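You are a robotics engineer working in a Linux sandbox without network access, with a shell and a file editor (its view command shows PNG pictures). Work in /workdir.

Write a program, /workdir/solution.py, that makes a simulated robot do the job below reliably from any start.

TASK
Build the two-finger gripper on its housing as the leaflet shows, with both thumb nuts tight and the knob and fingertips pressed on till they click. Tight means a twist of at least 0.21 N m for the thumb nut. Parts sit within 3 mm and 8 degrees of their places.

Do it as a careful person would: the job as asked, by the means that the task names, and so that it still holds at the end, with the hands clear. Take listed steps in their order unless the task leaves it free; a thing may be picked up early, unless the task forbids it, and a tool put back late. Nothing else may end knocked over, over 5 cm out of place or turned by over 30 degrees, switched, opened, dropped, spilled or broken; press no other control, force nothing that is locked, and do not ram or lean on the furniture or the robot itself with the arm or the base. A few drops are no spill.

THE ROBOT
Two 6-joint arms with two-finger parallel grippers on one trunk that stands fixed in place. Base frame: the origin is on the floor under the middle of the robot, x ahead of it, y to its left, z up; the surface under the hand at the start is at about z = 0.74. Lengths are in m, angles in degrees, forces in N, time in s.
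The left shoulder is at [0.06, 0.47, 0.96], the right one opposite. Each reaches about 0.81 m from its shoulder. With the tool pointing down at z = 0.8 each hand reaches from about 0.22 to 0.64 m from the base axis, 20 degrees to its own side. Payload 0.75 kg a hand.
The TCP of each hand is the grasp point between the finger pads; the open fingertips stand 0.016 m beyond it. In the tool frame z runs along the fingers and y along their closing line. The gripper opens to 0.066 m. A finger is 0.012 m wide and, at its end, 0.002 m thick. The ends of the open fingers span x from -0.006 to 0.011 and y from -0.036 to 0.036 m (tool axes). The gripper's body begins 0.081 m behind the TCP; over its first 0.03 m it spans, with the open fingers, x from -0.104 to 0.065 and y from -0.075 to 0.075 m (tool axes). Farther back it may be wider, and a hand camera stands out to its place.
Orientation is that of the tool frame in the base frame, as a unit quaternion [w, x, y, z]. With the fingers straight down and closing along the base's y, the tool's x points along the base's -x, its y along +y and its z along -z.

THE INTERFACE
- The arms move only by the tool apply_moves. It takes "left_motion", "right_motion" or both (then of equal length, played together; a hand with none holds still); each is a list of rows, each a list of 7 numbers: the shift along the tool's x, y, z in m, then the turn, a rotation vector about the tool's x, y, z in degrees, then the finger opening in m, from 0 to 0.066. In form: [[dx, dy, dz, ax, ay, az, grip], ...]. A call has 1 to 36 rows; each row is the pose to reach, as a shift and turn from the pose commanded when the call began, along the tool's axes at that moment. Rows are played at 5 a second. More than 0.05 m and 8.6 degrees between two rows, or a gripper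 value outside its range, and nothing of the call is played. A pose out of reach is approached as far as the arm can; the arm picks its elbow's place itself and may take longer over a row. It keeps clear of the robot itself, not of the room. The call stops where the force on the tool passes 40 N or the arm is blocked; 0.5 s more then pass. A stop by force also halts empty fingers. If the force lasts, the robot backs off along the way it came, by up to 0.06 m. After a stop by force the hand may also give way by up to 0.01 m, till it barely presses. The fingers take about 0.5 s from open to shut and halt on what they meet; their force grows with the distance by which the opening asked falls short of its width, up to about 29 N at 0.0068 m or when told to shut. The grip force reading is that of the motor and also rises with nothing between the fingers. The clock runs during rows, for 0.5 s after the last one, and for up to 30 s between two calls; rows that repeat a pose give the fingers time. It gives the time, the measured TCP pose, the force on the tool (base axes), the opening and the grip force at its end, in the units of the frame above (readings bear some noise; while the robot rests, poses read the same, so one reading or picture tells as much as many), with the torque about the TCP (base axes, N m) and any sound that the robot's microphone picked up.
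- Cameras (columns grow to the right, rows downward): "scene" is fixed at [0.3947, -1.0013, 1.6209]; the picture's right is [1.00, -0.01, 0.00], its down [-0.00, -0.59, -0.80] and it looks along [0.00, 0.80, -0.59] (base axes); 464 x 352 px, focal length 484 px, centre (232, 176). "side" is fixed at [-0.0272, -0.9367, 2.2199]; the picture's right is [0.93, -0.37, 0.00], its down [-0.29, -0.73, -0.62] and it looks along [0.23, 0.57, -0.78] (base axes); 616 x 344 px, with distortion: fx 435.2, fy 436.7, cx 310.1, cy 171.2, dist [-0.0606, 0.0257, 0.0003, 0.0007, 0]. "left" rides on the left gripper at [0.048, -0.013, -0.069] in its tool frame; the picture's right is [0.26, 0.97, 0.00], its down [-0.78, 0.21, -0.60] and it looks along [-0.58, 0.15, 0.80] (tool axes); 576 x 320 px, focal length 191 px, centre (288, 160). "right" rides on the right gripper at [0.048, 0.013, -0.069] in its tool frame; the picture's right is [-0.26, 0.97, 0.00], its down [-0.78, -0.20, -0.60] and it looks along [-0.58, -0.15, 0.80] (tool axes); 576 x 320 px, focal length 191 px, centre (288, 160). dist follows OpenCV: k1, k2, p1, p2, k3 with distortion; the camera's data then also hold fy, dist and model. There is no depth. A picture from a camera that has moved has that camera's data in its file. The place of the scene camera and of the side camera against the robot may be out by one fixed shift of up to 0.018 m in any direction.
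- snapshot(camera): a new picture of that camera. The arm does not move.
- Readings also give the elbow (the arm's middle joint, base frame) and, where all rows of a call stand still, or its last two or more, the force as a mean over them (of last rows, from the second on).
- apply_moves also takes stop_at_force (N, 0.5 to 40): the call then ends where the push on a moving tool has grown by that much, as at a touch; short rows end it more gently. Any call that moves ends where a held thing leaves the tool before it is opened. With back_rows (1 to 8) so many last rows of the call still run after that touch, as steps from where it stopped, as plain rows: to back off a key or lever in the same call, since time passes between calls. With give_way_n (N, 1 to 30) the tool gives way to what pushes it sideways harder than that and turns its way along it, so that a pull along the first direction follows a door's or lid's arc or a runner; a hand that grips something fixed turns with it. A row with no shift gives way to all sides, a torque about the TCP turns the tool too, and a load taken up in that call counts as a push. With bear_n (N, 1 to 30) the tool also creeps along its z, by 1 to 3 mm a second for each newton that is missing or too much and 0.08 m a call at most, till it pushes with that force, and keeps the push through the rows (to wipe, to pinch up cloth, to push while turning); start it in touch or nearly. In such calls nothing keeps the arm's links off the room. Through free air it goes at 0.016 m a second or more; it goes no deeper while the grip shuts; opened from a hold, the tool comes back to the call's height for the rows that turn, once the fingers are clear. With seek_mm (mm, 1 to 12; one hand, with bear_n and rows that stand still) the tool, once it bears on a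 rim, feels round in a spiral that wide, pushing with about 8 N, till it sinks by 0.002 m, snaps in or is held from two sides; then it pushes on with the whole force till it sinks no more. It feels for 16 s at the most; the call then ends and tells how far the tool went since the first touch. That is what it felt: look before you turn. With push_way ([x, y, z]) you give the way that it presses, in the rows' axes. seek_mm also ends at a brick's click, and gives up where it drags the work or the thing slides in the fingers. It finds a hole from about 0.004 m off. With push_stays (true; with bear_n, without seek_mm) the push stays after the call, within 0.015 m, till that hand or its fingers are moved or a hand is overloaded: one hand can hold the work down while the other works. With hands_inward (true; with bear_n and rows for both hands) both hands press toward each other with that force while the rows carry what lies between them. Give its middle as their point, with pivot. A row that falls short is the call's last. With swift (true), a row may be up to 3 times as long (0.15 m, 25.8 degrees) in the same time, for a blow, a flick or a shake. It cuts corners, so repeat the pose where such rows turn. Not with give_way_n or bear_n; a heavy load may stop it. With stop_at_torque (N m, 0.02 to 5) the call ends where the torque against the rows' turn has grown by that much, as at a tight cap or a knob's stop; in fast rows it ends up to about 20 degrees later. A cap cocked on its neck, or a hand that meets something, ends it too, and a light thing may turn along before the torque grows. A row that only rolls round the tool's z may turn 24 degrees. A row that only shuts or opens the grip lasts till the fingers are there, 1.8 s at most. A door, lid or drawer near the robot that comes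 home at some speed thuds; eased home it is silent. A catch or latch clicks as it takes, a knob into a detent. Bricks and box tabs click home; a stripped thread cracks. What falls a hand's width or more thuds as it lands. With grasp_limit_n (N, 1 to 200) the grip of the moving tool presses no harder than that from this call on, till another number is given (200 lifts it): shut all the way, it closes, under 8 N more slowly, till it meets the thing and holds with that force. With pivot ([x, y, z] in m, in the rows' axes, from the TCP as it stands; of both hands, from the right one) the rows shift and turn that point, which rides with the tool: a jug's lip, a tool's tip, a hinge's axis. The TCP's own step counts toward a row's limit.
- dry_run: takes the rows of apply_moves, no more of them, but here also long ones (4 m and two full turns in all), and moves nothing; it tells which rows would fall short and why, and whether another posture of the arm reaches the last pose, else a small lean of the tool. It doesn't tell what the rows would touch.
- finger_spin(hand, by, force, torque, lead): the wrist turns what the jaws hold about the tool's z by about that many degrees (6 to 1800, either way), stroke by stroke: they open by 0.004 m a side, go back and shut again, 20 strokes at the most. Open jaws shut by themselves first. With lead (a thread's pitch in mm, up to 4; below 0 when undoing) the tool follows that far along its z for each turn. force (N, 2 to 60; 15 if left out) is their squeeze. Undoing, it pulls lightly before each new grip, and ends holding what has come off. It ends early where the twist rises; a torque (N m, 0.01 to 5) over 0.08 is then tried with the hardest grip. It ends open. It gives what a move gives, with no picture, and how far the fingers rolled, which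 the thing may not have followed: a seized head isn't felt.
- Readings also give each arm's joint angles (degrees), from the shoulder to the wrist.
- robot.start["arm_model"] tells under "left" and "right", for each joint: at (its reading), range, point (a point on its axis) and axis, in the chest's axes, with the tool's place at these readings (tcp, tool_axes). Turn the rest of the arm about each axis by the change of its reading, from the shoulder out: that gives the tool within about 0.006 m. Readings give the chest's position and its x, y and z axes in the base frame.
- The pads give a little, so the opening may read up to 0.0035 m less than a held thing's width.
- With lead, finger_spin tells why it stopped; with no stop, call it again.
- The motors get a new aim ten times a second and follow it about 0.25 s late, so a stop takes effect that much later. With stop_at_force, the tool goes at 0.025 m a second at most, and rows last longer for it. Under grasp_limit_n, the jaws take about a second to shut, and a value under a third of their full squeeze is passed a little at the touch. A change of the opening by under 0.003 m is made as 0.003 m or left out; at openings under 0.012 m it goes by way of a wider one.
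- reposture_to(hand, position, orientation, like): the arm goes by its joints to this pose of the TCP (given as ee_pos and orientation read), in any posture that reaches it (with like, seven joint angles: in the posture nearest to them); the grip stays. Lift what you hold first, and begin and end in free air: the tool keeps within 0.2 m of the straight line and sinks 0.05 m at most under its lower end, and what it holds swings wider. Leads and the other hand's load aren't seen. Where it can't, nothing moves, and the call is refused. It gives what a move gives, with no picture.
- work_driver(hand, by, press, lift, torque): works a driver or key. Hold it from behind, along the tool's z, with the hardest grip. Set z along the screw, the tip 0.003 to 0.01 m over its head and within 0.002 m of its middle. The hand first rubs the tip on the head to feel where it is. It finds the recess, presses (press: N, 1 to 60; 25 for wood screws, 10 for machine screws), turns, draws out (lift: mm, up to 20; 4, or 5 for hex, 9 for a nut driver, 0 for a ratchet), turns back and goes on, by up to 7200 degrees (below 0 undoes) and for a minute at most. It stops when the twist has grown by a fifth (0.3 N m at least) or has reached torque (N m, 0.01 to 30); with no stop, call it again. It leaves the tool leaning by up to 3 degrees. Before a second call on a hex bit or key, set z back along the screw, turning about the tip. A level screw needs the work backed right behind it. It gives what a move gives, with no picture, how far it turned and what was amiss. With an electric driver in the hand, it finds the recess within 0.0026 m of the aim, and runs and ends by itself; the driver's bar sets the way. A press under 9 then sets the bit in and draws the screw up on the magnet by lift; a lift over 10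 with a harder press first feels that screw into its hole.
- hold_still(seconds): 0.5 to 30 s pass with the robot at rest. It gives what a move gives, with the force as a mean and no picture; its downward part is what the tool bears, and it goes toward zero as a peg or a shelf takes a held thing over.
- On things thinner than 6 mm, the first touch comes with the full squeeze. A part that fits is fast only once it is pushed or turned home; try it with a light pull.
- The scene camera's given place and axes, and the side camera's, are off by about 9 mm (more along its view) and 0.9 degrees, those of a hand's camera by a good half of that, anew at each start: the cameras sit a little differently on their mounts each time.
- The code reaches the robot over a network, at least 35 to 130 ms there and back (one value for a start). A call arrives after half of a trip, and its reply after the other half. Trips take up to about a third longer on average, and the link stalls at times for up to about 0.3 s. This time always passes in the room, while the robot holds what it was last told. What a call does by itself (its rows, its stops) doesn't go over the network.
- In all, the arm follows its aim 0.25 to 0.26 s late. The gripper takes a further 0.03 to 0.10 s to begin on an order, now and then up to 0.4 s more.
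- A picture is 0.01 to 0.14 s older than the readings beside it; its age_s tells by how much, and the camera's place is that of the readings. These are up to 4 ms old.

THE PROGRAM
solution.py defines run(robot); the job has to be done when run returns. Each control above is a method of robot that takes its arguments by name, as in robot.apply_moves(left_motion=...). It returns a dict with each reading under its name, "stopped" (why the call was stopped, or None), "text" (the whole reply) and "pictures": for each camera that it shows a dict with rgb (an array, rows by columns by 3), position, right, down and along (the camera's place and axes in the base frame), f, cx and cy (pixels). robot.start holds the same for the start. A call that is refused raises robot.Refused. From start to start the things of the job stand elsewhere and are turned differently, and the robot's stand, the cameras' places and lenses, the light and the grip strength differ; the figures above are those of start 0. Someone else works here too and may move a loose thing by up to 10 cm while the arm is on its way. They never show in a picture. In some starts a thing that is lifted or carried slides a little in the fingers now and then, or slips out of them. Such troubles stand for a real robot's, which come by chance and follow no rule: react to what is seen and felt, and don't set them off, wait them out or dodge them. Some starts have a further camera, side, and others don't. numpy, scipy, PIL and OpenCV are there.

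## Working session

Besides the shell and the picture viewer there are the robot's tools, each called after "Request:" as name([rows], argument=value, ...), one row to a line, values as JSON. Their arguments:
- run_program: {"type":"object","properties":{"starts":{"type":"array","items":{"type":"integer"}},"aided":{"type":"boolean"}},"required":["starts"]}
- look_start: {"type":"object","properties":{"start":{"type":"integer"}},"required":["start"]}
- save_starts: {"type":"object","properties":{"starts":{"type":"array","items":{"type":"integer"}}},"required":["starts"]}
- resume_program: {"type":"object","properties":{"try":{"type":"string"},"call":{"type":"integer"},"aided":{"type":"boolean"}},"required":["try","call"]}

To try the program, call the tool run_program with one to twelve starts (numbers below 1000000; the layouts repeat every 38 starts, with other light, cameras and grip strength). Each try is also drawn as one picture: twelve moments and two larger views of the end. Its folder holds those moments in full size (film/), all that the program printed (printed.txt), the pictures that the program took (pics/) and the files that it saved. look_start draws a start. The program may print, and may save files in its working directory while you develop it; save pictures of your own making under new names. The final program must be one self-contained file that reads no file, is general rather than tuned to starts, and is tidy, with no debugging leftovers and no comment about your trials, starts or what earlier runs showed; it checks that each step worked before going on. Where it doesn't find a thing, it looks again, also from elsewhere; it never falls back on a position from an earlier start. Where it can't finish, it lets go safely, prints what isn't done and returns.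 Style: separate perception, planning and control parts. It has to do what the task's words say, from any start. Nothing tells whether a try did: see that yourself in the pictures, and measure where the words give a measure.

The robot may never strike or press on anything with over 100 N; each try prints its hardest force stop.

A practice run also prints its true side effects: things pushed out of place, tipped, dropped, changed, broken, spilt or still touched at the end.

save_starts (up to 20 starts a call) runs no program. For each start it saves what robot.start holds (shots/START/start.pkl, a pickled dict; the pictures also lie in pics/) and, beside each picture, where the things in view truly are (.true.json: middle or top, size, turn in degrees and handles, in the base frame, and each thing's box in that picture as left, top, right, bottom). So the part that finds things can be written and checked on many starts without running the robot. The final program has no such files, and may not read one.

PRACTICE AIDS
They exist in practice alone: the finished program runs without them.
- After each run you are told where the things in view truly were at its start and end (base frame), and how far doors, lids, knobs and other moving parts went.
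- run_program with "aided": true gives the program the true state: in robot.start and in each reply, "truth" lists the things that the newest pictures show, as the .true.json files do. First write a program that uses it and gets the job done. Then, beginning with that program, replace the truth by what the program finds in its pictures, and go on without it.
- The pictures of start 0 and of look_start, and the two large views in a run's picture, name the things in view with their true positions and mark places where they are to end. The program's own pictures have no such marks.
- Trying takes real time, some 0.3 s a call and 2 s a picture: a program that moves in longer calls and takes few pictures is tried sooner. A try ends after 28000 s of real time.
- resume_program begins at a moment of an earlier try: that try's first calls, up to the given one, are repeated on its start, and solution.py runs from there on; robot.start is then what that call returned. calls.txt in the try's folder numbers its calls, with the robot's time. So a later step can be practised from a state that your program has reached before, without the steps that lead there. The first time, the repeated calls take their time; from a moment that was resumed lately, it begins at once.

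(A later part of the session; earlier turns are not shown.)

```bash
cd /workdir; cat src/d_kinematics.py src/e_vision.py
```

```text
# ======================================================================================
# Kinematics (joint angles in degrees, signed alike for both arms)
# ======================================================================================

TABLE = 0.74
SHOULDERS = {"left": np.array([0.06, 0.47, 0.96]), "right": np.array([0.06, -0.47, 0.96])}
UPPER_ARM, FOREARM, HAND_LENGTH = np.array([0.06, 0.0, 0.3]), 0.3, 0.1997
JOINT_LOW = np.array([-110.0, -95.0, 11.3, -165.0, 15.0, -170.0])
JOINT_HIGH = np.array([110.0, 67.0, 170.0, 165.0, 122.0, 170.0])
TOOL_DOWN = np.diag([-1.0, 1.0, -1.0])
FULL_OPENING = 0.066


def axis_turn(axis, degrees):
    a = np.radians(degrees)
    R = np.zeros(np.shape(a) + (3, 3))
    i, j = (axis + 1) % 3, (axis + 2) % 3
    R[..., axis, axis] = 1
    R[..., i, i] = R[..., j, j] = np.cos(a)
    R[..., j, i] = np.sin(a)
    R[..., i, j] = -np.sin(a)
    return R


def chain(side, q):
    """The tool's pose, and a point and the direction of each joint's axis. q may hold many postures."""
    q = np.asarray(q, float)
    R, p = np.eye(3), np.broadcast_to(SHOULDERS[side], q.shape[:-1] + (3,))
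    points, axes = [], []
    for k, (axis, link) in enumerate(zip((2, 1, 1, 2, 1, 2), (0 * UP, UPPER_ARM, FOREARM * UP, 0 * UP, 0 * UP, HAND_LENGTH * UP))):
        R = R @ axis_turn(axis, q[..., k])
        points.append(p)
        axes.append(R[..., axis])
        p = p + R @ link
    T = np.zeros(q.shape[:-1] + (4, 4))
    T[..., :3, :3], T[..., :3, 3], T[..., 3, 3] = R, p, 1
    return T, np.stack(points, -2), np.stack(axes, -2)


def forward(side, q):
    return chain(side, q)[0]


def jacobian(side, q, centre):
    """Twist of the tool about centre for each radian of each joint."""
    _, points, axes = chain(side, q)
    return np.hstack([cross(axes, centre - points), axes]).T


def wrist_distance(side, T):
    return np.linalg.norm(T[..., :3, 3] - HAND_LENGTH * T[..., :3, 2] - SHOULDERS[side], axis=-1)


def backward(side, T):
    """Joint angles for a tool pose, elbow up. Out of reach, the arm stretches toward it."""
    w = T[..., :3, 3] - HAND_LENGTH * T[..., :3, 2] - SHOULDERS[side]
    upper, kink = np.linalg.norm(UPPER_ARM), np.arctan2(UPPER_ARM[0], UPPER_ARM[2])
    bend = np.arccos(np.clip(((w ** 2).sum(-1) - upper ** 2 - FOREARM ** 2) / (2 * upper * FOREARM), -1, 1))
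    waist = np.degrees(np.arctan2(w[..., 1], w[..., 0]))
    shoulder = np.degrees(np.arctan2(np.hypot(w[..., 0], w[..., 1]), w[..., 2]) - kink
                          - np.arctan2(FOREARM * np.sin(bend), upper + FOREARM * np.cos(bend)))
    elbow = np.degrees(bend + kink)
    M = np.swapaxes(axis_turn(2, waist) @ axis_turn(1, shoulder + elbow), -1, -2) @ T[..., :3, :3]
    wrist = np.degrees([np.arctan2(M[..., 1, 2], M[..., 0, 2]), np.arccos(np.clip(M[..., 2, 2], -1, 1)),
                        np.arctan2(M[..., 2, 1], -M[..., 2, 0])])
    return np.stack([waist, shoulder, elbow, *wrist], -1)


def leaning(heading, lean):
    """Orientation of a tool that points down and leans toward a heading; its fingers close level."""
    return axis_turn(2, heading) @ axis_turn(1, -np.asarray(lean, float)) @ TOOL_DOWN


def raised(T, height):
    return frame(UP * height) @ T


# ======================================================================================
# Perception: pictures and edges
# ======================================================================================

def picture_pose(picture):
    u, _, v = np.linalg.svd(np.array([picture["right"], picture["down"], picture["along"]], float).T)
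    return frame(picture["position"], u @ v)


def packed(values):
    """A picture of values between -8 and 8, in a form that takes little room."""
    return (np.asarray(values, np.float32) * 4000).astype(np.int16)


def sample(image, pixels, border=cv2.BORDER_CONSTANT):
    """The values of a packed picture at these pixels."""
    return cv2.remap(image, pixels.astype(np.float32), None, cv2.INTER_LINEAR, borderMode=border) / np.float32(4000)


class View:
    """One picture of a hand camera, with the arm's readings and the camera's best known pose."""

    def __init__(self, picture, arm):
        self.arm, self.q, self.opening, self.read_pose = arm, arm.q.copy(), arm.opening, arm.read_pose
        self.rgb = np.asarray(picture["rgb"])[..., :3]
        self.size = np.array(self.rgb.shape[1::-1])
        self.focal, self.centre = picture["f"], np.array([picture["cx"], picture["cy"]]) - 0.5
        white = max(float(np.percentile(self.rgb[::4, ::4].max(2), 85)), 40.0)
        self.tones = packed(cv2.GaussianBlur((self.rgb.astype(np.float32) * (0.9 / white)) ** 0.6, (0, 0), 0.6))
        self.refresh()

    def refresh(self):
        self.tool = self.arm.corrected(self.q, self.read_pose)
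        self.T = self.tool @ self.arm.mount
        self.eye = self.T[:3, 3]

    def project(self, points):
        P = (points - self.eye) @ self.T[:3, :3]
        return P[..., :2] / np.maximum(P[..., 2:], 1e-3) * self.focal + self.centre

    def contains(self, pixels, margin=3):
        return ((pixels > margin) & (pixels < self.size - 1 - margin)).all(-1)

    def rays(self, pixels):
        flat = (np.asarray(pixels, float) - self.centre) / self.focal
        return np.concatenate([flat, np.ones(flat.shape[:-1] + (1,))], -1) @ self.T[:3, :3].T

    def on_level(self, pixels, z):
        rays = self.rays(pixels)
        return self.eye + rays * ((z - self.eye[2]) / np.minimum(rays[..., 2:], -1e-3))

    def jaws(self):
        return [(JAW, self.tool @ about_z(0, (0, self.opening / 2, 0))),
                (OTHER_JAW, self.tool @ about_z(0, (0, -self.opening / 2, 0)))]


def hidden_by(eye, points, bodies, grow):
    """Which points are hidden from the eye by one of the bodies, each a shape and its pose."""
    hidden = np.zeros(len(points), bool)
    if not len(points):
        return hidden
    ways = unit(points - eye)
    axis = unit(ways.mean(0))
    spread, far = np.arccos(np.clip((ways @ axis).min(), -1, 1)), np.linalg.norm(points - eye, axis=1).max()
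    for shape, T in bodies:
        offset = carry(T, shape.middle) - eye
        distance, radius = np.linalg.norm(offset), shape.radius + grow
        if distance > radius and (distance - radius > far or np.arccos(np.clip(offset @ axis / distance, -1, 1))
                                  > spread + np.arcsin(radius / distance)):
            continue
        back, open_ = inverse(T), np.flatnonzero(~hidden)
        hidden[open_] = shape.hides(carry(back, eye), carry(back, points[open_]), grow)
    return hidden


def visible_samples(view, shape, T, bodies):
    """The edge samples of a shape that show in a view."""
    eye = carry(inverse(T), view.eye)
    chosen = np.flatnonzero(shape.outline(eye)[0] & shape.marked)
    chosen = chosen[view.contains(view.project(carry(T, shape.points[chosen])))]
    chosen = chosen[~shape.hides(eye, shape.points[chosen])]
    return chosen[~hidden_by(view.eye, carry(T, shape.points[chosen]), bodies, 0.6 * MM)]


class Probe:
    """The picture's edges across each visible edge sample of a posed shape."""

    FAINT = 0.022

    def __init__(self, view, shape, T, chosen, reach):
        self.chosen = chosen
        self.points = carry(T, shape.points[chosen])
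        self.pixels = view.project(self.points)
        along = (view.project(self.points + 0.01 * shape.steps[chosen] @ T[:3, :3].T) - self.pixels) * 100
        self.weights = np.minimum(np.linalg.norm(along, axis=1) / 2.5, 1)
        along = unit(along)
        self.across = np.c_[-along[:, 1], along[:, 0]]
        P = (self.points - view.eye) @ view.T[:3, :3]
        slope = np.c_[self.across, -(self.across * P[:, :2]).sum(1) / P[:, 2]] * (view.focal / P[:, 2:])
        self.slope = slope @ view.T[:3, :3].T
        offsets = np.arange(-reach - 1, reach + 1.01, 0.5)
        lines = self.pixels[:, None] + self.across[:, None] * offsets[:, None]
        profile = sum(sample(view.tones, lines + k * along[:, None], cv2.BORDER_REPLICATE) for k in (-0.8, 0, 0.8)) / 3
        change = np.linalg.norm(profile[:, 2:] - profile[:, :-2], axis=2)
        before, at, after = change[:, :-2], change[:, 1:-1], change[:, 2:]
        peaks = np.where((at > before) & (at >= after), at, 0)
        best = np.argsort(-peaks, 1)[:, :4]
        before, at, after, peaks = (np.take_along_axis(a, best, 1) for a in (before, at, after, peaks))
        self.found = offsets[2:-2][best] + (peaks > 0) * 0.25 * (before - after) / np.minimum(before - 2 * at + after, -1e-9)
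        self.strength = peaks ** 2 / (peaks ** 2 + self.FAINT ** 2) * np.minimum(1, 1.5 * peaks / (peaks[:, :1] + 1e-6))

    def rates(self, centre):
        """Pixels that each sample moves across its edge for a twist of the shape about centre."""
        return np.c_[self.slope, cross(self.points - centre, self.slope)]

    def match(self, shift, sigma):
        """For samples moved by shift: where their edges lie, and how far that is trusted."""
        likely = self.strength * np.exp(-0.5 * ((self.found - shift[:, None]) / sigma) ** 2)
        total = likely.sum(1)
        return ((likely * self.found).sum(1) / (total + 1e-9),
                self.weights * (self.strength * likely).sum(1) / (total + 0.15))


# ======================================================================================
# Perception: one filter for the arms' calibration and the poses of all things
# ======================================================================================

def spread(shift, angle):
    """Six standard deviations from mm and degrees, each one number or three."""
    return np.r_[np.ones(3) * shift * MM, np.ones(3) * np.radians(angle)]


def twist_map(R, origin, centre):
    """Turns a twist about origin in the axes R into a twist about centre in the base frame."""
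    M = np.zeros((6, 6))
    M[:3, :3] = M[3:, 3:] = R
    M[:3, 3:] = cross(R.T, centre - origin).T
    return M


# The quality of a fit that is good enough to go by, and of one that leaves no doubt.
FAIR, SURE = 0.47, 0.64


class Thing:
    """A part or fixture. Its pose is kept against its parent: the table (None), an arm or another thing."""

    def __init__(self, kind, slot):
        self.kind, self.shape, self.slot = kind, kind.shape, slot
        self.parent, self.local, self.lost = None, np.eye(4), True
        self.least, self.rim, self.clicked = FAIR, 0.0, False

    def gone(self):
        return self.lost or isinstance(self.parent, Thing) and self.parent.gone()

    def middle(self):
        return carry(self.pose(), self.shape.middle)

    def pose(self, view=None):
        if self.parent is None:
            return self.local
        return (view.tool if view and view.arm is self.parent else self.parent.pose()) @ self.local


class Fit:
    """How well a thing's edges agreed with a picture."""

    def __init__(self, seen=0.0, quality=0.0):
        self.seen, self.quality = seen, quality


class Scene:
    """Keeps the things' poses and the arms' calibration, with their joint covariance."""

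    SCALES = ((40, 18.0), (24, 10.0), (14, 5.0), (7, 2.5), (4, 1.2), (3, 0.8))
    JOINT_DOUBT = np.radians([1.2, 1.0, 1.0, 2.5, 1.5, 2.5])
    JOINT_DRIFT = np.radians([0.01, 0.02, 0.03, 0.04, 0.04, 0.03])
    JOINT_FLEX = np.radians([0.07, 0.12, 0.16, 0.18, 0.2, 0.14])

    def __init__(self, arms):
        self.arms, self.things = arms, []
        self.fixtures, self.table = [(PLATFORM, frame(TABLE * UP))], None
        self.slots = {arm: np.arange(18).reshape(3, 6) + 18 * k for k, arm in enumerate(arms)}
        self.P = np.diag(np.tile(np.r_[self.JOINT_DOUBT, self.JOINT_FLEX, spread(4.5, 0.6)], len(arms)) ** 2)
        self.last_posture = {arm: arm.q.copy() for arm in arms}

    def add(self, kind):
        """A new thing, lost until it is given a pose."""
        self.things.append(Thing(kind, np.arange(6) + len(self.P)))
        self.P = np.pad(self.P, (0, 6))
        return self.things[-1]

    def standing(self, but=()):
        """Shapes and poses of the things that no hand holds."""
        return [(t.shape, t.pose()) for t in self.things if not t.gone() and t not in but and t.parent not in self.arms]

    def put(self, thing, parent, local, doubt):
        """Sets a thing's pose anew."""
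        thing.parent, thing.local, thing.lost = parent, local, False
        self.P[thing.slot], self.P[:, thing.slot] = 0, 0
        self.loosen(thing, doubt)

    def loosen(self, thing, doubt, about=None):
        """Allows for a thing having moved. The doubt may be given in another frame, placed in that of its parent."""
        about = frame(thing.local[:3, 3]) if about is None else about
        M = twist_map(about[:3, :3], about[:3, 3], thing.local[:3, 3]) * doubt
        self.P[np.ix_(thing.slot, thing.slot)] += M @ M.T

    def hand_over(self, thing, parent):
        """Gives a thing another parent where it stands."""
        pose, base = thing.pose(), parent.pose() if parent else np.eye(4)
        F = np.eye(len(self.P))
        F[thing.slot] = twist_map(base[:3, :3].T, 0 * UP, 0 * UP) @ (self.motion(thing, pose[:3, 3]) - self.motion(parent, pose[:3, 3]))
        self.P = F @ self.P @ F.T
        thing.parent, thing.local = parent, inverse(base) @ pose

    def with_load(self, thing):
        """A thing's shape together with that of the parts that it carries."""
        load = [solid.moved(t.local) for t in self.things if t.parent is thing and not t.lost for solid in t.shape.solids]
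        return Shape(*thing.shape.solids, *load) if load else thing.shape

    def motion(self, body, centre, view=None):
        """The twist of a thing or an arm's tool about centre for each entry of the state."""
        M = np.zeros((6, len(self.P)))
        if isinstance(body, Thing):
            M = self.motion(body.parent, centre, view)
            pose = body.pose(view)
            M[:, body.slot] = twist_map(pose[:3, :3] @ body.local[:3, :3].T, pose[:3, 3], centre)
        elif body is not None:
            q = view.q if view and view.arm is body else body.q
            M[:, self.slots[body][:2].ravel()] = np.tile(jacobian(body.side, q + body.offsets, centre), 2)
        return M

    def shift(self, x):
        for arm, (bias, flex, mount) in self.slots.items():
            arm.offsets, arm.flex = arm.offsets + np.degrees(x[bias] + x[flex]), arm.flex + np.degrees(x[flex])
            arm.mount = twisted(arm.mount, x[mount], arm.mount[:3, 3])
        for thing in self.things:
            thing.local = twisted(thing.local, x[thing.slot], thing.local[:3, 3])

    def pin(self, thing, error, doubt):
        """Takes in that a thing's pose in the base frame lacks the twist error, known to within doubt."""
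        A = self.motion(thing, thing.pose()[:3, 3])
        gain = self.P @ A.T @ np.linalg.inv(A @ self.P @ A.T + np.diag(doubt ** 2))
        self.shift(gain @ error)
        self.P = self.P - gain @ A @ self.P
        self.P = (self.P + self.P.T) / 2

    def sight(self, thing, pose, view):
        """Stands a thing on the table where a view shows it, as unsure of that as of the camera's pose."""
        yaw = 4 if thing.kind.period or 45 < tilt_of(pose) < 135 else 0.01
        self.put(thing, None, pose, spread([30, 30, 0.05], [0.02, 0.02, 3 * yaw]))
        A = (self.motion(thing, pose[:3, 3]) - self.motion(view.arm, pose[:3, 3], view))[[0, 1, 5]]
        self.P = self.P - self.P @ A.T @ np.linalg.solve(A @ self.P @ A.T + np.diag(spread(2, yaw)[[0, 1, 5]] ** 2), A @ self.P)

    def bodies(self, view, but=None):
        return [(t.shape, t.pose(view)) for t in self.things if t is not but and not t.gone()] + view.jaws()

    def _model(self, view, targets):
        """For the targets' twists against the camera: their poses, Jacobian and what the state leaves unexplained."""
        poses = [target.pose(view) if isinstance(target, Thing) else view.jaws()[target][1] for target in targets]
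        shapes = [target.shape if isinstance(target, Thing) else view.jaws()[target][0] for target in targets]
        A, wobble, noise, centres = [], [], np.zeros((6 * len(targets),) * 2), []
        for k, (target, shape, pose) in enumerate(zip(targets, shapes, poses)):
            body = target if isinstance(target, Thing) else view.arm
            centre = carry(pose, shape.middle)
            camera = self.motion(view.arm, centre, view)
            camera[:, self.slots[view.arm][2]] = twist_map(view.tool[:3, :3], view.eye, centre)
            A.append(self.motion(body, centre, view) - camera)
            rides = body is view.arm or body.parent is view.arm
            wobble.append(twist_map(np.eye(3), view.tool[:3, 3], centre) * spread(0.12, 0.04) * (not rides))
            distance, ray = np.linalg.norm(centre - view.eye), unit(centre - view.eye)
            blur = 0.25 * distance / view.focal + 0.05 * MM
            block = np.diag(np.repeat([blur, blur / shape.radius], 3) ** 2)
            block[:3, :3] += np.outer(ray, ray) * (1.2 * blur * distance / shape.radius) ** 2
            noise[6 * k:6 * k + 6, 6 * k:6 * k + 6] = block
            centres.append(centre)
        wobble = np.vstack(wobble)
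        return shapes, poses, centres, np.vstack(A), noise + wobble @ wobble.T

    def _fit(self, view, targets):
        """Fits the targets from coarse to fine; moves the state and returns what it takes to finish or undo that."""
        moved, extra = np.zeros(len(self.P)), np.zeros((len(targets), 6))
        fits, probes = [Fit() for _ in targets], [None] * len(targets)
        scales = None
        while scales is None or scales:
            view.refresh()
            shapes, poses, centres, A, noise = self._model(view, targets)
            S = A @ self.P @ A.T + noise
            if scales is None:
                doubts = [view.focal * np.sqrt(np.trace(S[6 * k:6 * k + 3, 6 * k:6 * k + 3]) / 3 + np.trace(
                    S[6 * k + 3:6 * k + 6, 6 * k + 3:6 * k + 6]) * shapes[k].radius ** 2 / 12) / np.linalg.norm(c - view.eye)
                    for k, c in enumerate(centres)]
                scales = [s for s in self.SCALES if s[1] <= max(1.6 * max(doubts), 1.3)] + [self.SCALES[-1]]
            reach, sigma = scales.pop(0)
            rates = []
            for k, target in enumerate(targets):
                pose, probes[k] = twisted(poses[k], extra[k], centres[k]), None
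                if sigma <= max(2.5 * doubts[k], 2.5):
                    others = [b for b in self.bodies(view, target) if b[0] is not shapes[k] or isinstance(target, Thing)]
                    chosen = visible_samples(view, shapes[k], pose, others)
                    if len(chosen) >= 6:
                        probes[k] = Probe(view, shapes[k], pose, chosen[::2] if sigma > 2 and len(chosen) > 150 else chosen, reach)
                rates.append(probes[k] and probes[k].rates(centres[k]))
            prior, r = np.linalg.inv(S), extra.copy()
            for _ in range(6):
                H, b = prior.copy(), -prior @ A @ moved
                for k, (probe, J) in enumerate(zip(probes, rates)):
                    if probe:
                        found, weight = probe.match(J @ (r[k] - extra[k]), sigma)
                        fits[k] = Fit(probe.weights.sum(), weight.sum() / probe.weights.sum())
                        weighted = J.T * (weight * 0.35 / sigma ** 2)
                        H[6 * k:6 * k + 6, 6 * k:6 * k + 6] += weighted @ J
                        b[6 * k:6 * k + 6] += weighted @ (found + J @ extra[k])
                    else:
                        fits[k] = Fit()
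                r = np.linalg.solve(H, b).reshape(-1, 6)
            pull = prior @ (r.ravel() + A @ moved)
            step = self.P @ A.T @ pull - moved
            self.shift(step)
            moved, extra = moved + step, (noise @ pull).reshape(-1, 6)
        gain = self.P @ A.T
        return fits, self.P - gain @ (prior - prior @ np.linalg.solve(H, prior)) @ gain.T

    def state(self):
        return ([(a.offsets, a.flex, a.mount) for a in self.arms], [(t.parent, t.local, t.lost) for t in self.things],
                self.P.copy(), dict(self.last_posture))

    def restore(self, state):
        for arm, calibration in zip(self.arms, state[0]):
            arm.offsets, arm.flex, arm.mount = calibration
        for thing, (parent, local, lost) in zip(self.things, state[1]):
            thing.parent, thing.local, thing.lost = parent, local, lost
        self.P, self.last_posture = state[2].copy(), dict(state[3])

    def in_view(self, view, within):
        near = [t for t in self.things if not t.gone() and t.parent not in [a for a in self.arms if a is not view.arm]]
        middles = [carry(t.pose(view), t.shape.middle) for t in near]
        return [t for t, m in zip(near, middles) if np.linalg.norm(m - view.eye) < within + 2 * t.shape.radius
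                and view.contains(view.project(m), -view.focal * t.shape.radius / np.linalg.norm(m - view.eye))]

    def follow(self, arm, q):
        """Lets what was learnt of an arm's flex in one posture fade on the way to another."""
        if q is self.last_posture[arm]:
            return
        travel = np.abs(q - self.last_posture[arm]).sum() + 1
        self.last_posture[arm] = q
        keep, (bias, flex, _) = np.exp(-travel / 50), self.slots[arm]
        arm.offsets, arm.flex = arm.offsets - (1 - keep) * arm.flex, keep * arm.flex
        self.P[flex] *= keep
        self.P[:, flex] *= keep
        self.P[flex, flex] += (1 - keep ** 2) * self.JOINT_FLEX ** 2
        self.P[bias, bias] += self.JOINT_DRIFT ** 2 * travel / 60

    def trial(self, view, thing, local, doubt, about=None):
        """How a thing would fit a view if it began at another pose with more doubt, and the pose that it would end at."""
        before = self.state()
        thing.local = local
        self.loosen(thing, doubt, about)
        fit, local = self._fit(view, [0, 1, thing])[0][2], thing.local
        self.restore(before)
        view.refresh()
        return fit, local

    def track(self, view, part):
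        """Follows a held part that has slid along the pads or swung between them."""
        down = -view.tool[2, :3] * [1, 0, 1]
        pads = frame(PAD, turn([0, np.arctan2(down[0], down[2]), 0]))
        sinking, swinging = spread([0, 0, 2.5], 0), spread([1, 0.1, 2.5], [0.7, 6, 0.7])
        steady, local = self.trial(view, part, part.local, sinking, pads)
        if steady.quality > part.least and abs((local - part.local)[:3, 3] @ down) > 1.2 * MM:
            note('  SANK %.1f' % ((local - part.local)[:3, 3] @ down * 1e3)) #D
            self.loosen(part, sinking, pads)
        best = steady.quality + 0.1, None
        for drop, swing in [(d, s) for d in (0, 5, -5, 10) for s in (0, 14, -14, 28, -28)]:
            if best[0] > 0.78:
                break
            fit, slid = self.trial(view, part, twisted(local, np.r_[drop * MM * down, 0, np.radians(swing), 0], PAD), swinging, pads)
            twist = twist_between(local, slid, PAD)
            score = (fit.quality * min(fit.seen / (0.7 * steady.seen + 1e-6), 1)
                     - 0.004 * np.linalg.norm(twist[:3]) / MM - 0.15 * abs(twist[4]))
            if score > best[0] and fit.quality > part.least:
                best = score, slid
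        if best[1] is not None:
            note('  SLID %.2f %.2f' % (steady.quality, best[0]), mmdeg(twist_between(part.local, best[1], PAD))) #D
            part.local = best[1]
            self.loosen(part, swinging / 2, pads)

    def catch(self, view, thing):
        """Widens the doubt about a thing, and about the arm, where a view shows it farther off than expected."""
        doubt = spread([2.5, 2.5, 0], [0, 0, 2 if thing.kind.period else 0])
        steady = self.trial(view, thing, thing.local, 0 * doubt)[0]
        if steady.seen and steady.quality < SURE:
            before, flex = self.state(), self.slots[view.arm][1]
            self.P[flex, flex] += (2 * self.JOINT_FLEX) ** 2
            self.loosen(thing, doubt)
            if self.trial(view, thing, thing.local, 0 * doubt)[0].quality < max(steady.quality + 0.08, thing.least):
                self.restore(before)
            else: #D
                note('  CAUGHT', thing.kind.name, '%.2f' % steady.quality) #D

    def observe(self, view, things=None):
        """Takes a picture in. Things that don't fit it are left as they were. Returns the fit of each."""
        self.follow(view.arm, view.q)
        view.refresh()
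        targets = [0, 1] + list(self.in_view(view, 0.28) if things is None else things)
        before, results = self.state(), {}
        while targets:
            fits, P = self._fit(view, targets)
            results.update(zip(targets, fits))
            good = [t for t, fit in zip(targets, fits) if fit.quality >= getattr(t, "least", FAIR) or not fit.seen]
            if len(good) == len(targets):
                self.P = (P + P.T) / 2
                break
            self.restore(before)
            targets = [t for t in good if results[t].seen]
        view.refresh()
        return results
```

```bash
cd /workdir; cat src/f_finding.py src/g_planning.py
```

```text
# ======================================================================================
# Perception: finding things
# ======================================================================================

# Ranges of brightness, red over green and blue over green, all as logarithms against the table's wood.
COLOURS = {
    "black": ((-9, -0.2, -0.25), (-0.8, 0.2, 0.28)), "blue": ((-0.8, -0.7, 0.3), (0.2, -0.35, 0.7)),
    "brass": ((-1.4, 0.08, -1.6), (0.2, 0.33, -0.25)), "green": ((-1.9, -0.9, -0.9), (-0.4, -0.14, 0.03)),
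    "navy": ((-1.6, -0.4, 0.36), (-0.3, 0.05, 1.2)), "orange": ((-1.1, 0.38, -1.2), (0.0, 0.66, -0.2)),
    "red": ((-1.3, 0.55, -0.2), (-0.1, 1.3, 0.25)), "slate": ((-1.4, -0.26, 0.18), (-0.35, -0.09, 0.38)),
    "steel": ((-0.85, -0.2, -0.08), (0.5, 0.04, 0.28)), "white": ((-0.15, -0.19, 0.07), (0.6, -0.06, 0.26))}
COLOUR_BLUR = np.array([0.15, 0.04, 0.05], np.float32)
WHOLE_TABLE = (0.18, 0.74, -0.62, 0.62)


def silhouette(view, bodies, grow):
    """The pixels that bodies cover, and those within grow of them."""
    mask = np.zeros(view.size[::-1], np.uint8)
    for shape, T in bodies:
        for solid in shape.solids:
            corners = carry(T, solid.corners)
            corners = corners[(corners - view.eye) @ view.T[:3, 2] > 2 * MM]
            if len(corners) > 2:
                cv2.fillConvexPoly(mask, cv2.convexHull(np.clip(view.project(corners), -2e4, 2e4).round().astype(np.int32)), 1)
    return cv2.dilate(mask, np.ones((2 * grow + 1,) * 2, np.uint8)) > 0


class Clues:
    """A view's colours against the table's and its edges, wherever nothing known explains them."""

    def __init__(self, view):
        self.view = view
        rgb = cv2.GaussianBlur(view.rgb.astype(np.float32), (0, 0), 0.7)
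        red, green, blue = np.moveaxis(rgb, 2, 0)
        warm = (red > 1.15 * blue) & (green > 1.04 * blue) & (red > 0.5 * np.percentile(red[::4, ::4], 80))
        logs = np.log((rgb / (np.median(rgb[warm], 0) if warm.any() else np.float32(200)) + 0.1) / 1.1)
        hues = np.dstack([logs.mean(2), logs[..., 0] - logs[..., 1], logs[..., 2] - logs[..., 1]]).astype(np.float32)
        wooden = np.exp(-0.5 * ((hues / np.float32([0.35, 0.05, 0.07])) ** 2).sum(2))
        level = cv2.GaussianBlur(hues * wooden[..., None], (0, 0), 12) / (cv2.GaussianBlur(wooden, (0, 0), 12)[..., None] + 0.01)
        off = np.maximum(np.abs(hues - level) - np.float32([0.05, 0.01, 0.02]), 0) / np.float32([0.13, 0.025, 0.04])
        self.hues = packed(np.dstack([hues, np.exp(-0.5 * (off ** 2).sum(2))]))
        gx, gy = (cv2.Sobel(view.tones / np.float32(4000), cv2.CV_32F, *order) / 8 for order in ((1, 0), (0, 1)))
        tensor = np.dstack([(gx * gx).sum(2), (gx * gy).sum(2), (gy * gy).sum(2)])
        energy = tensor[..., :1] + tensor[..., 2:]
        self.edges = packed(1.3 * tensor / (energy + 0.25 * cv2.dilate(energy, np.ones((5, 5)))[..., None] + 0.024 ** 2))
        self.jaws = silhouette(view, view.jaws(), 5)
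        self.explain([], None)

    def explain(self, bodies, table):
        """Leaves open what is neither one of the bodies nor beyond the table's bounds."""
        closed = self.jaws | silhouette(self.view, bodies, 1)
        if table:
            x, y, _ = np.moveaxis(self.view.on_level(np.indices(self.view.size).T, TABLE), 2, 0)
            closed |= (x < table[0]) | (x > table[1]) | (y < table[2]) | (y > table[3])
        self.open = packed(~closed)

    def colour(self, pixels, names):
        """From 1 where pixels have the named colours to -1 where they have not."""
        hues = sample(self.hues, pixels)
        low, high = (np.array([COLOURS[name][k] for name in names], np.float32) for k in (0, 1))
        within = np.exp(-0.5 * (((hues[..., :3] - np.clip(hues[..., :3], low, high)) / COLOUR_BLUR) ** 2).sum(-1))
        return within * (2 - 1.4 * hues[..., 3]) - 1

    def rate(self, shape, T, shifts):
        """For a shape at T moved by each shift: the evidence of its edges, that of its colours, and how much of it shows."""
        view, eye = self.view, carry(inverse(T), self.view.eye)
        chosen = np.flatnonzero(shape.outline(eye)[0])
        chosen = chosen[::len(chosen) // 160 + 1]
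        chosen = chosen[~shape.hides(eye, shape.points[chosen])]
        faces, names, angle = shape.surface(eye, 50)
        if not len(chosen) or not len(faces):
            return np.zeros((3, len(shifts)))
        points = carry(T, shape.points[chosen])
        along = view.project(points + 0.1 * shape.steps[chosen] @ T[:3, :3].T) - view.project(points)
        lengths, (tx, ty) = np.linalg.norm(along, axis=1), unit(along).T
        pixels = view.project(points + shifts[:, None])
        edges = (sample(self.edges, pixels) * np.c_[ty * ty - 0.4 * tx * tx, -2.8 * tx * ty, tx * tx - 0.4 * ty * ty]).sum(2)
        edges = (edges * sample(self.open, pixels)) @ lengths / (lengths.sum() + 1e-9)
        pixels = view.project(carry(T, faces) + shifts[:, None])
        shown = sample(self.open, pixels)
        size = view.focal * np.sqrt(angle * len(faces))
        return size * np.array([edges, (self.colour(pixels, names) * shown).mean(1), shown.mean(1)])


class Sighting:
    """A pose at which pictures show a kind of thing, and how well they do."""

    def __init__(self, shape, pose, evidence, clues):
        self.pose, self.middle, self.clues = pose, carry(pose, shape.middle), clues
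        self.score = merit(evidence)
        self.edges, self.colour = evidence[:2] / (evidence[2] + 6)
        quality = self.score / (evidence[2] + 6)
        self.likely = self.edges > 0.24 and quality > 0.24 and self.score > 6
        self.certain = self.edges > 0.3 and quality > 0.35 and self.score > 16


def merit(evidence):
    edges, colour, shown = evidence
    return edges + 0.35 * colour - 0.22 * shown


def level_grid(x0, x1, y0, y1, pitch):
    x, y = np.meshgrid(np.arange(x0, x1 + 1e-9, pitch), np.arange(y0, y1 + 1e-9, pitch), indexing="ij")
    return np.dstack([x, y, 0 * x])


def likely_places(shape, rest, all_clues, region):
    """Places in a region of the table, those first at which the pictures have most of a shape's colour."""
    pitch, corners = 4 * MM, carry(rest, shape.corners)
    grid, height = level_grid(*region, pitch) + TABLE * UP, min(corners[:, 2].max(), 0.055)
    names = shape.surface(shape.middle + [0.1, 0.1, 0.3], 50)[1]
    name = "steel" if names.count("steel") > 0.7 * len(names) else max(sorted(set(names) - {"steel"}), key=names.count)
    total, weight = np.zeros(grid.shape[:2]), np.zeros(grid.shape[:2])
    for clues in all_clues:
        for share in (0.25, 0.7):
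            pixels = clues.view.project(grid + share * height * UP)
            shown = sample(clues.open, pixels) * np.minimum(0.25 / np.linalg.norm(grid - clues.view.eye, axis=2), 1) ** 3
            value = np.maximum(clues.colour(pixels, [name]), 0)
            if name == "steel":
                value = (value + sample(clues.edges, pixels)[..., ::2].sum(2)) / 2
            total, weight = total + shown * value, weight + shown
    width = np.ptp(corners[:, :2], axis=0).max()
    heat = cv2.GaussianBlur(total / (weight + 1), (0, 0), width / 4.5 / pitch)
    heat -= 0.7 * cv2.GaussianBlur(heat, (0, 0), (width / 2 + 8 * MM) / pitch)
    peaks = np.argwhere((heat >= cv2.dilate(heat, np.ones((7, 7)))) & (heat > 0.01))
    return [grid[i, j] for i, j in sorted(peaks, key=lambda p: -heat[tuple(p)])]


def best_clues(all_clues, point, count=5):
    """The views that show a point best."""
    def worth(clues):
        ring = clues.view.project(point + disc(40, 0, sides=8) * MM)
        return sample(clues.open, ring[None]).mean() / max(np.linalg.norm(point - clues.view.eye), 0.2) ** 2

    return [c for c in sorted(all_clues, key=worth, reverse=True)[:count] if worth(c) > 1.5]


def search(shape, rest, period, clues, place, radius):
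    """The best pose of a shape that rests on the table within radius of a place, turned any way."""
    corners = carry(rest, shape.corners)
    centred = frame(np.r_[-(corners.min(0) + corners.max(0))[:2] / 2, 0]) @ rest
    reach = np.ptp(corners[:, :2], axis=0).max() / 2

    def best(yaws, about, span, pitch):
        shifts = level_grid(-span, span, -span, span, pitch).reshape(-1, 3)
        results = []
        for yaw in yaws:
            evidence = sum(c.rate(shape, about_z(yaw, about) @ centred, shifts) for c in clues)
            k = merit(evidence).argmax()
            results.append((merit(evidence)[k], yaw, about + shifts[k], evidence[:, k]))
        return sorted(results, key=lambda r: -r[0])

    pitch = max(reach / 16, 1.6 * MM)
    step = min(np.degrees(2 * pitch / reach), period / 3) if period else 0
    starts = []
    for result in best(np.arange(0, period, step) if period else [0], place, radius, pitch):
        if len(starts) < 3 and all(abs(wrap(result[1] - other[1], period)) > 2.1 * step for other in starts):
            starts.append(result)
    finals = []
    for _, yaw, about, _ in starts:
        for share in (0.4, 0.15):
            final = best(yaw + step * share * np.arange(-1, 2) if period else [0], about, 4 * pitch * share, pitch * share)[0]
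            _, yaw, about, _ = final
        finals.append(final)
    _, yaw, about, evidence = max(finals, key=lambda r: r[0])
    return Sighting(shape, about_z(yaw, about) @ centred, evidence, clues)


def sightings(shape, period, all_clues, region, rest=np.eye(4), views=5):
    """Where in a region the pictures show a shape, the best first."""
    found = []
    apart = np.ptp(carry(rest, shape.corners)[:, :2], axis=0).max() / 2 + 6 * MM
    for place in likely_places(shape, rest, all_clues, region)[:10]:
        clues = best_clues(all_clues, place + 0.01 * UP, views)
        if clues and all(np.linalg.norm((s.middle - place)[:2]) > apart for s in found if s.likely):
            found.append(search(shape, rest, period, clues, place, 8 * MM + 0.4 * shape.radius))
            if found[-1].certain and found[-1].edges > 0.44:
                break
    return sorted(found, key=lambda s: -s.score)


def bare_table(all_clues):
    """A grid on the table, and at each of its points how surely some picture shows bare wood there."""
    grid = level_grid(0.1, 0.9, -0.75, 0.75, 4 * MM) + TABLE * UP
    wood = np.zeros(grid.shape[:2], np.float32)
    for clues in all_clues:
        near = np.linalg.norm(grid - clues.view.eye, axis=2) < 0.5
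        wood = np.maximum(wood, near * sample(clues.hues[..., 3] * ~clues.jaws, clues.view.project(grid)))
    return grid, wood


def table_bounds(grid, wood):
    x = grid[np.median(wood[:, np.abs(grid[0, :, 1]) < 0.5], 1) > 0.5, 0, 0]
    y = grid[0, np.median(wood[np.abs(grid[:, 0, 0] - 0.45) < 0.2], 0) > 0.5, 1]
    return (x.min() + 5 * MM, 0.8, min(y.min() + 6 * MM, -0.5), max(y.max() - 6 * MM, 0.5)) if len(x) and len(y) else None


def leaflet_pose(grid, wood):
    """The middle of the leaflet's lower edge: bare wood before and beside it, none behind."""
    pitch, half = grid[1, 0, 0] - grid[0, 0, 0], LEAFLET_WIDTH * MM / 2
    local = level_grid(-0.1, 0.1, -0.28, 0.28, pitch)
    best = -np.inf, None
    for yaw in np.arange(-25, 25.1, 1.0):
        x, y, _ = np.moveaxis(local @ about_z(yaw)[:3, :3], 2, 0)
        pattern = ((x > -0.015) & (x < 0.06) & (np.abs(y) < half + 0.015)) * np.where((x > 0) & (np.abs(y) < half), -1, 1)
        fit = cv2.filter2D(wood - 0.5, -1, pattern.astype(np.float32), borderType=cv2.BORDER_CONSTANT)
        fit[(grid[..., 0] < 0.45) | (grid[..., 0] > 0.78)] = -np.inf
        best = max(best, (fit.max(), about_z(yaw, grid.reshape(-1, 3)[fit.argmax()])), key=lambda b: b[0])
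    return best[1]


class Survey:
    """Finds things in a set of views and enters them in the scene."""

    def __init__(self, scene):
        self.scene, self.clues = scene, []

    def add(self, views):
        self.clues += [Clues(view) for view in views]
        self.register()

    def register(self):
        """Sets each view's pose by the things that it shows."""
        for clues in self.clues:
            before = self.scene.state()
            self.scene.observe(clues.view, self.scene.in_view(clues.view, 0.35))
            self.scene.restore(before)
        self.explain()

    def explain(self):
        for clues in self.clues:
            clues.explain(self.scene.bodies(clues.view) + self.scene.fixtures, self.scene.table)

    def enter(self, thing, sighting, views=3):
        self.scene.sight(thing, sighting.pose, sighting.clues[0].view)
        for arm in sorted(self.scene.arms, key=lambda a: a is not sighting.clues[0].view.arm):
            for clues in best_clues([c for c in self.clues if c.view.arm is arm], sighting.pose[:3, 3], views):
                self.scene.observe(clues.view, [thing])
        self.register() if thing.shape.radius > 0.05 else self.explain()

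    def lay_out(self, housing):
        """Finds the housing, by it the cameras' errors, and then the table's bounds and the leaflet."""
        found = sightings(housing.shape, 360, self.clues, (0.25, 0.62, -0.35, 0.35), views=1)
        if not found or not found[0].likely:
            return
        self.enter(housing, found[0], 6)
        housing.lost, place = True, housing.pose()[:3, 3]
        self.explain()
        again = search(housing.shape, np.eye(4), 360, best_clues(self.clues, place), place, 5 * MM)
        if abs(yaw_of(inverse(again.pose) @ housing.local)) > 90:
            housing.local = housing.local @ about_z(180)
        housing.lost = False
        grid, wood = bare_table(self.clues)
        self.scene.table = table_bounds(grid, wood)
        self.scene.fixtures[1:] = [(LEAFLET, leaflet_pose(grid, wood))]
        self.explain()

    def candidates(self, thing, region):
        return sightings(self.scene.with_load(thing), thing.kind.period, self.clues, region)


# ======================================================================================
# Planning: room for the hand
# ======================================================================================

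REACH = 0.601
BODY_MARGIN = 7 * MM


def hand_points(opening):
    """Points on the hand in the tool's frame, and the margin that each needs."""
    jaw = JAW_POINTS + [0, opening / 2, 0]
    points = np.vstack([jaw, jaw * [1, -1, 1], BODY_POINTS])
    return points, np.r_[np.tile(np.clip(-0.06 * jaw[:, 2], 0, 1), 2), np.full(len(BODY_POINTS), BODY_MARGIN)]


class Obstacles:
    """The table and the solids that stand on it, for telling how near the hand comes to them."""

    def __init__(self, bodies):
        self.bodies, self.solids = bodies, []
        for shape, T in bodies:
            for solid in shape.solids:
                if solid.radius > 7.5 * MM:
                    corners, normals = carry(T, solid.corners), solid.normals @ T[:3, :3].T
                    self.solids.append((corners.min(0), corners.max(0), normals, solid.offsets + normals @ T[:3, 3]))

    def level_distance(self, places):
        """How far places on the table lie from the box round the nearest body."""
        distance = np.full(places.shape[:-1], np.inf)
        for shape, T in self.bodies:
            box = cv2.boxPoints(cv2.minAreaRect(carry(T, shape.corners)[:, :2].astype(np.float32)))
            sides = unit(box[[1, 3]] - box[0])
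            beyond = np.abs((places - box.mean(0)) @ sides.T) - np.linalg.norm(box[[1, 3]] - box[0], axis=1) / 2
            distance = np.minimum(distance, np.linalg.norm(np.maximum(beyond, 0), axis=-1))
        return distance

    def clearance(self, poses, points, margins=0.0, enough=0.02):
        """The least gap, up to enough, that points on the tool leave in any of the tool's poses."""
        poses = np.reshape(poses, (-1, 4, 4))
        X = (points @ poses[:, :3, :3].transpose(0, 2, 1) + poses[:, None, :3, 3]).reshape(-1, 3)
        margins = np.tile(margins * np.ones(len(points)), len(poses))
        gap, slack = min(enough, (X[:, 2] - margins).min() - TABLE), enough + margins.max()
        order = np.argsort(X[:, 2])
        X, margins = X[order], margins[order]
        low, high = X.min(0), X.max(0)
        for first, last, normals, offsets in self.solids:
            if (first - slack > high).any() or (last + slack < low).any():
                continue
            below = X[:np.searchsorted(X[:, 2], last[2] + slack)]
            near = np.flatnonzero(((below > first - slack) & (below < last + slack)).all(1))
            if len(near):
                gap = min(gap, ((X[near] @ normals.T - offsets).max(1) - margins[near]).min())
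        return gap


def reachable(side, T, spare=0.0):
    q = backward(side, T)
    return (wrist_distance(side, T) < REACH - spare) & ((q > JOINT_LOW) & (q < JOINT_HIGH)).all(-1)


def drawn_in(side, T, height, pull):
    """T lifted to at least that height and drawn toward the shoulder by pull, or more where reach demands it."""
    T = raised(T, max(height - T[2, 3], 0))
    wrist = T[:3, 3] - HAND_LENGTH * T[:3, 2] - SHOULDERS[side]
    out = np.hypot(*wrist[:2])
    wanted = max(min(out - pull, np.sqrt(max((REACH - 0.008) ** 2 - wrist[2] ** 2, 0))), min(out, 0.22))
    return frame(np.r_[wrist[:2] * (wanted / out - 1), 0]) @ T


def joint_steps(side, start, end, fast):
    """Postures evenly between two, each step short enough for one row."""
    poses = forward(side, np.linspace(start, end, 13))
    shift = np.linalg.norm(np.diff(poses[:, :3, 3], axis=0), axis=1).max() * 12
    angle = np.degrees(np.arccos(np.clip(((poses[1:, :3, :3] * poses[:-1, :3, :3]).sum((1, 2)) - 1) / 2, -1, 1))).max() * 12
    count = int(max(shift / 0.04, angle / (18 if fast else 7))) + 1
    return list(np.linspace(start, end, count + 1)[1:])


def plan_route(side, start, goal, obstacles, points, margins):
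    """Postures from one tool pose to another, over whatever stands between. None if there is no way."""
    ends = backward(side, np.array([start, goal]))
    need = min(12 * MM, obstacles.clearance([start, goal], points, margins) - 2 * MM)
    for height, pull in ((0, 0), (0.87, 0), (0.91, 0), (0.95, 0), (0.95, 0.06), (1.0, 0.06), (1.0, 0.14), (1.06, 0.2)):
        stops = [ends[0]] + [backward(side, drawn_in(side, T, height, pull)) for T in (start, goal) if height] + [ends[1]]
        legs = [joint_steps(side, a, b, False) if np.abs(a - b).max() > 0.2 else [] for a, b in zip(stops, stops[1:])]
        across = legs[len(legs) // 2][1:-1]
        if not any(legs):
            return [ends[1]]
        if obstacles.clearance(forward(side, sum(legs, [])), points, margins) >= need and (
                not across or obstacles.clearance(forward(side, across), points, margins) >= 18 * MM):
            return [q for a, b in zip(stops, stops[1:]) if np.abs(a - b).max() > 0.2 for q in joint_steps(side, a, b, True)]
    return None
```

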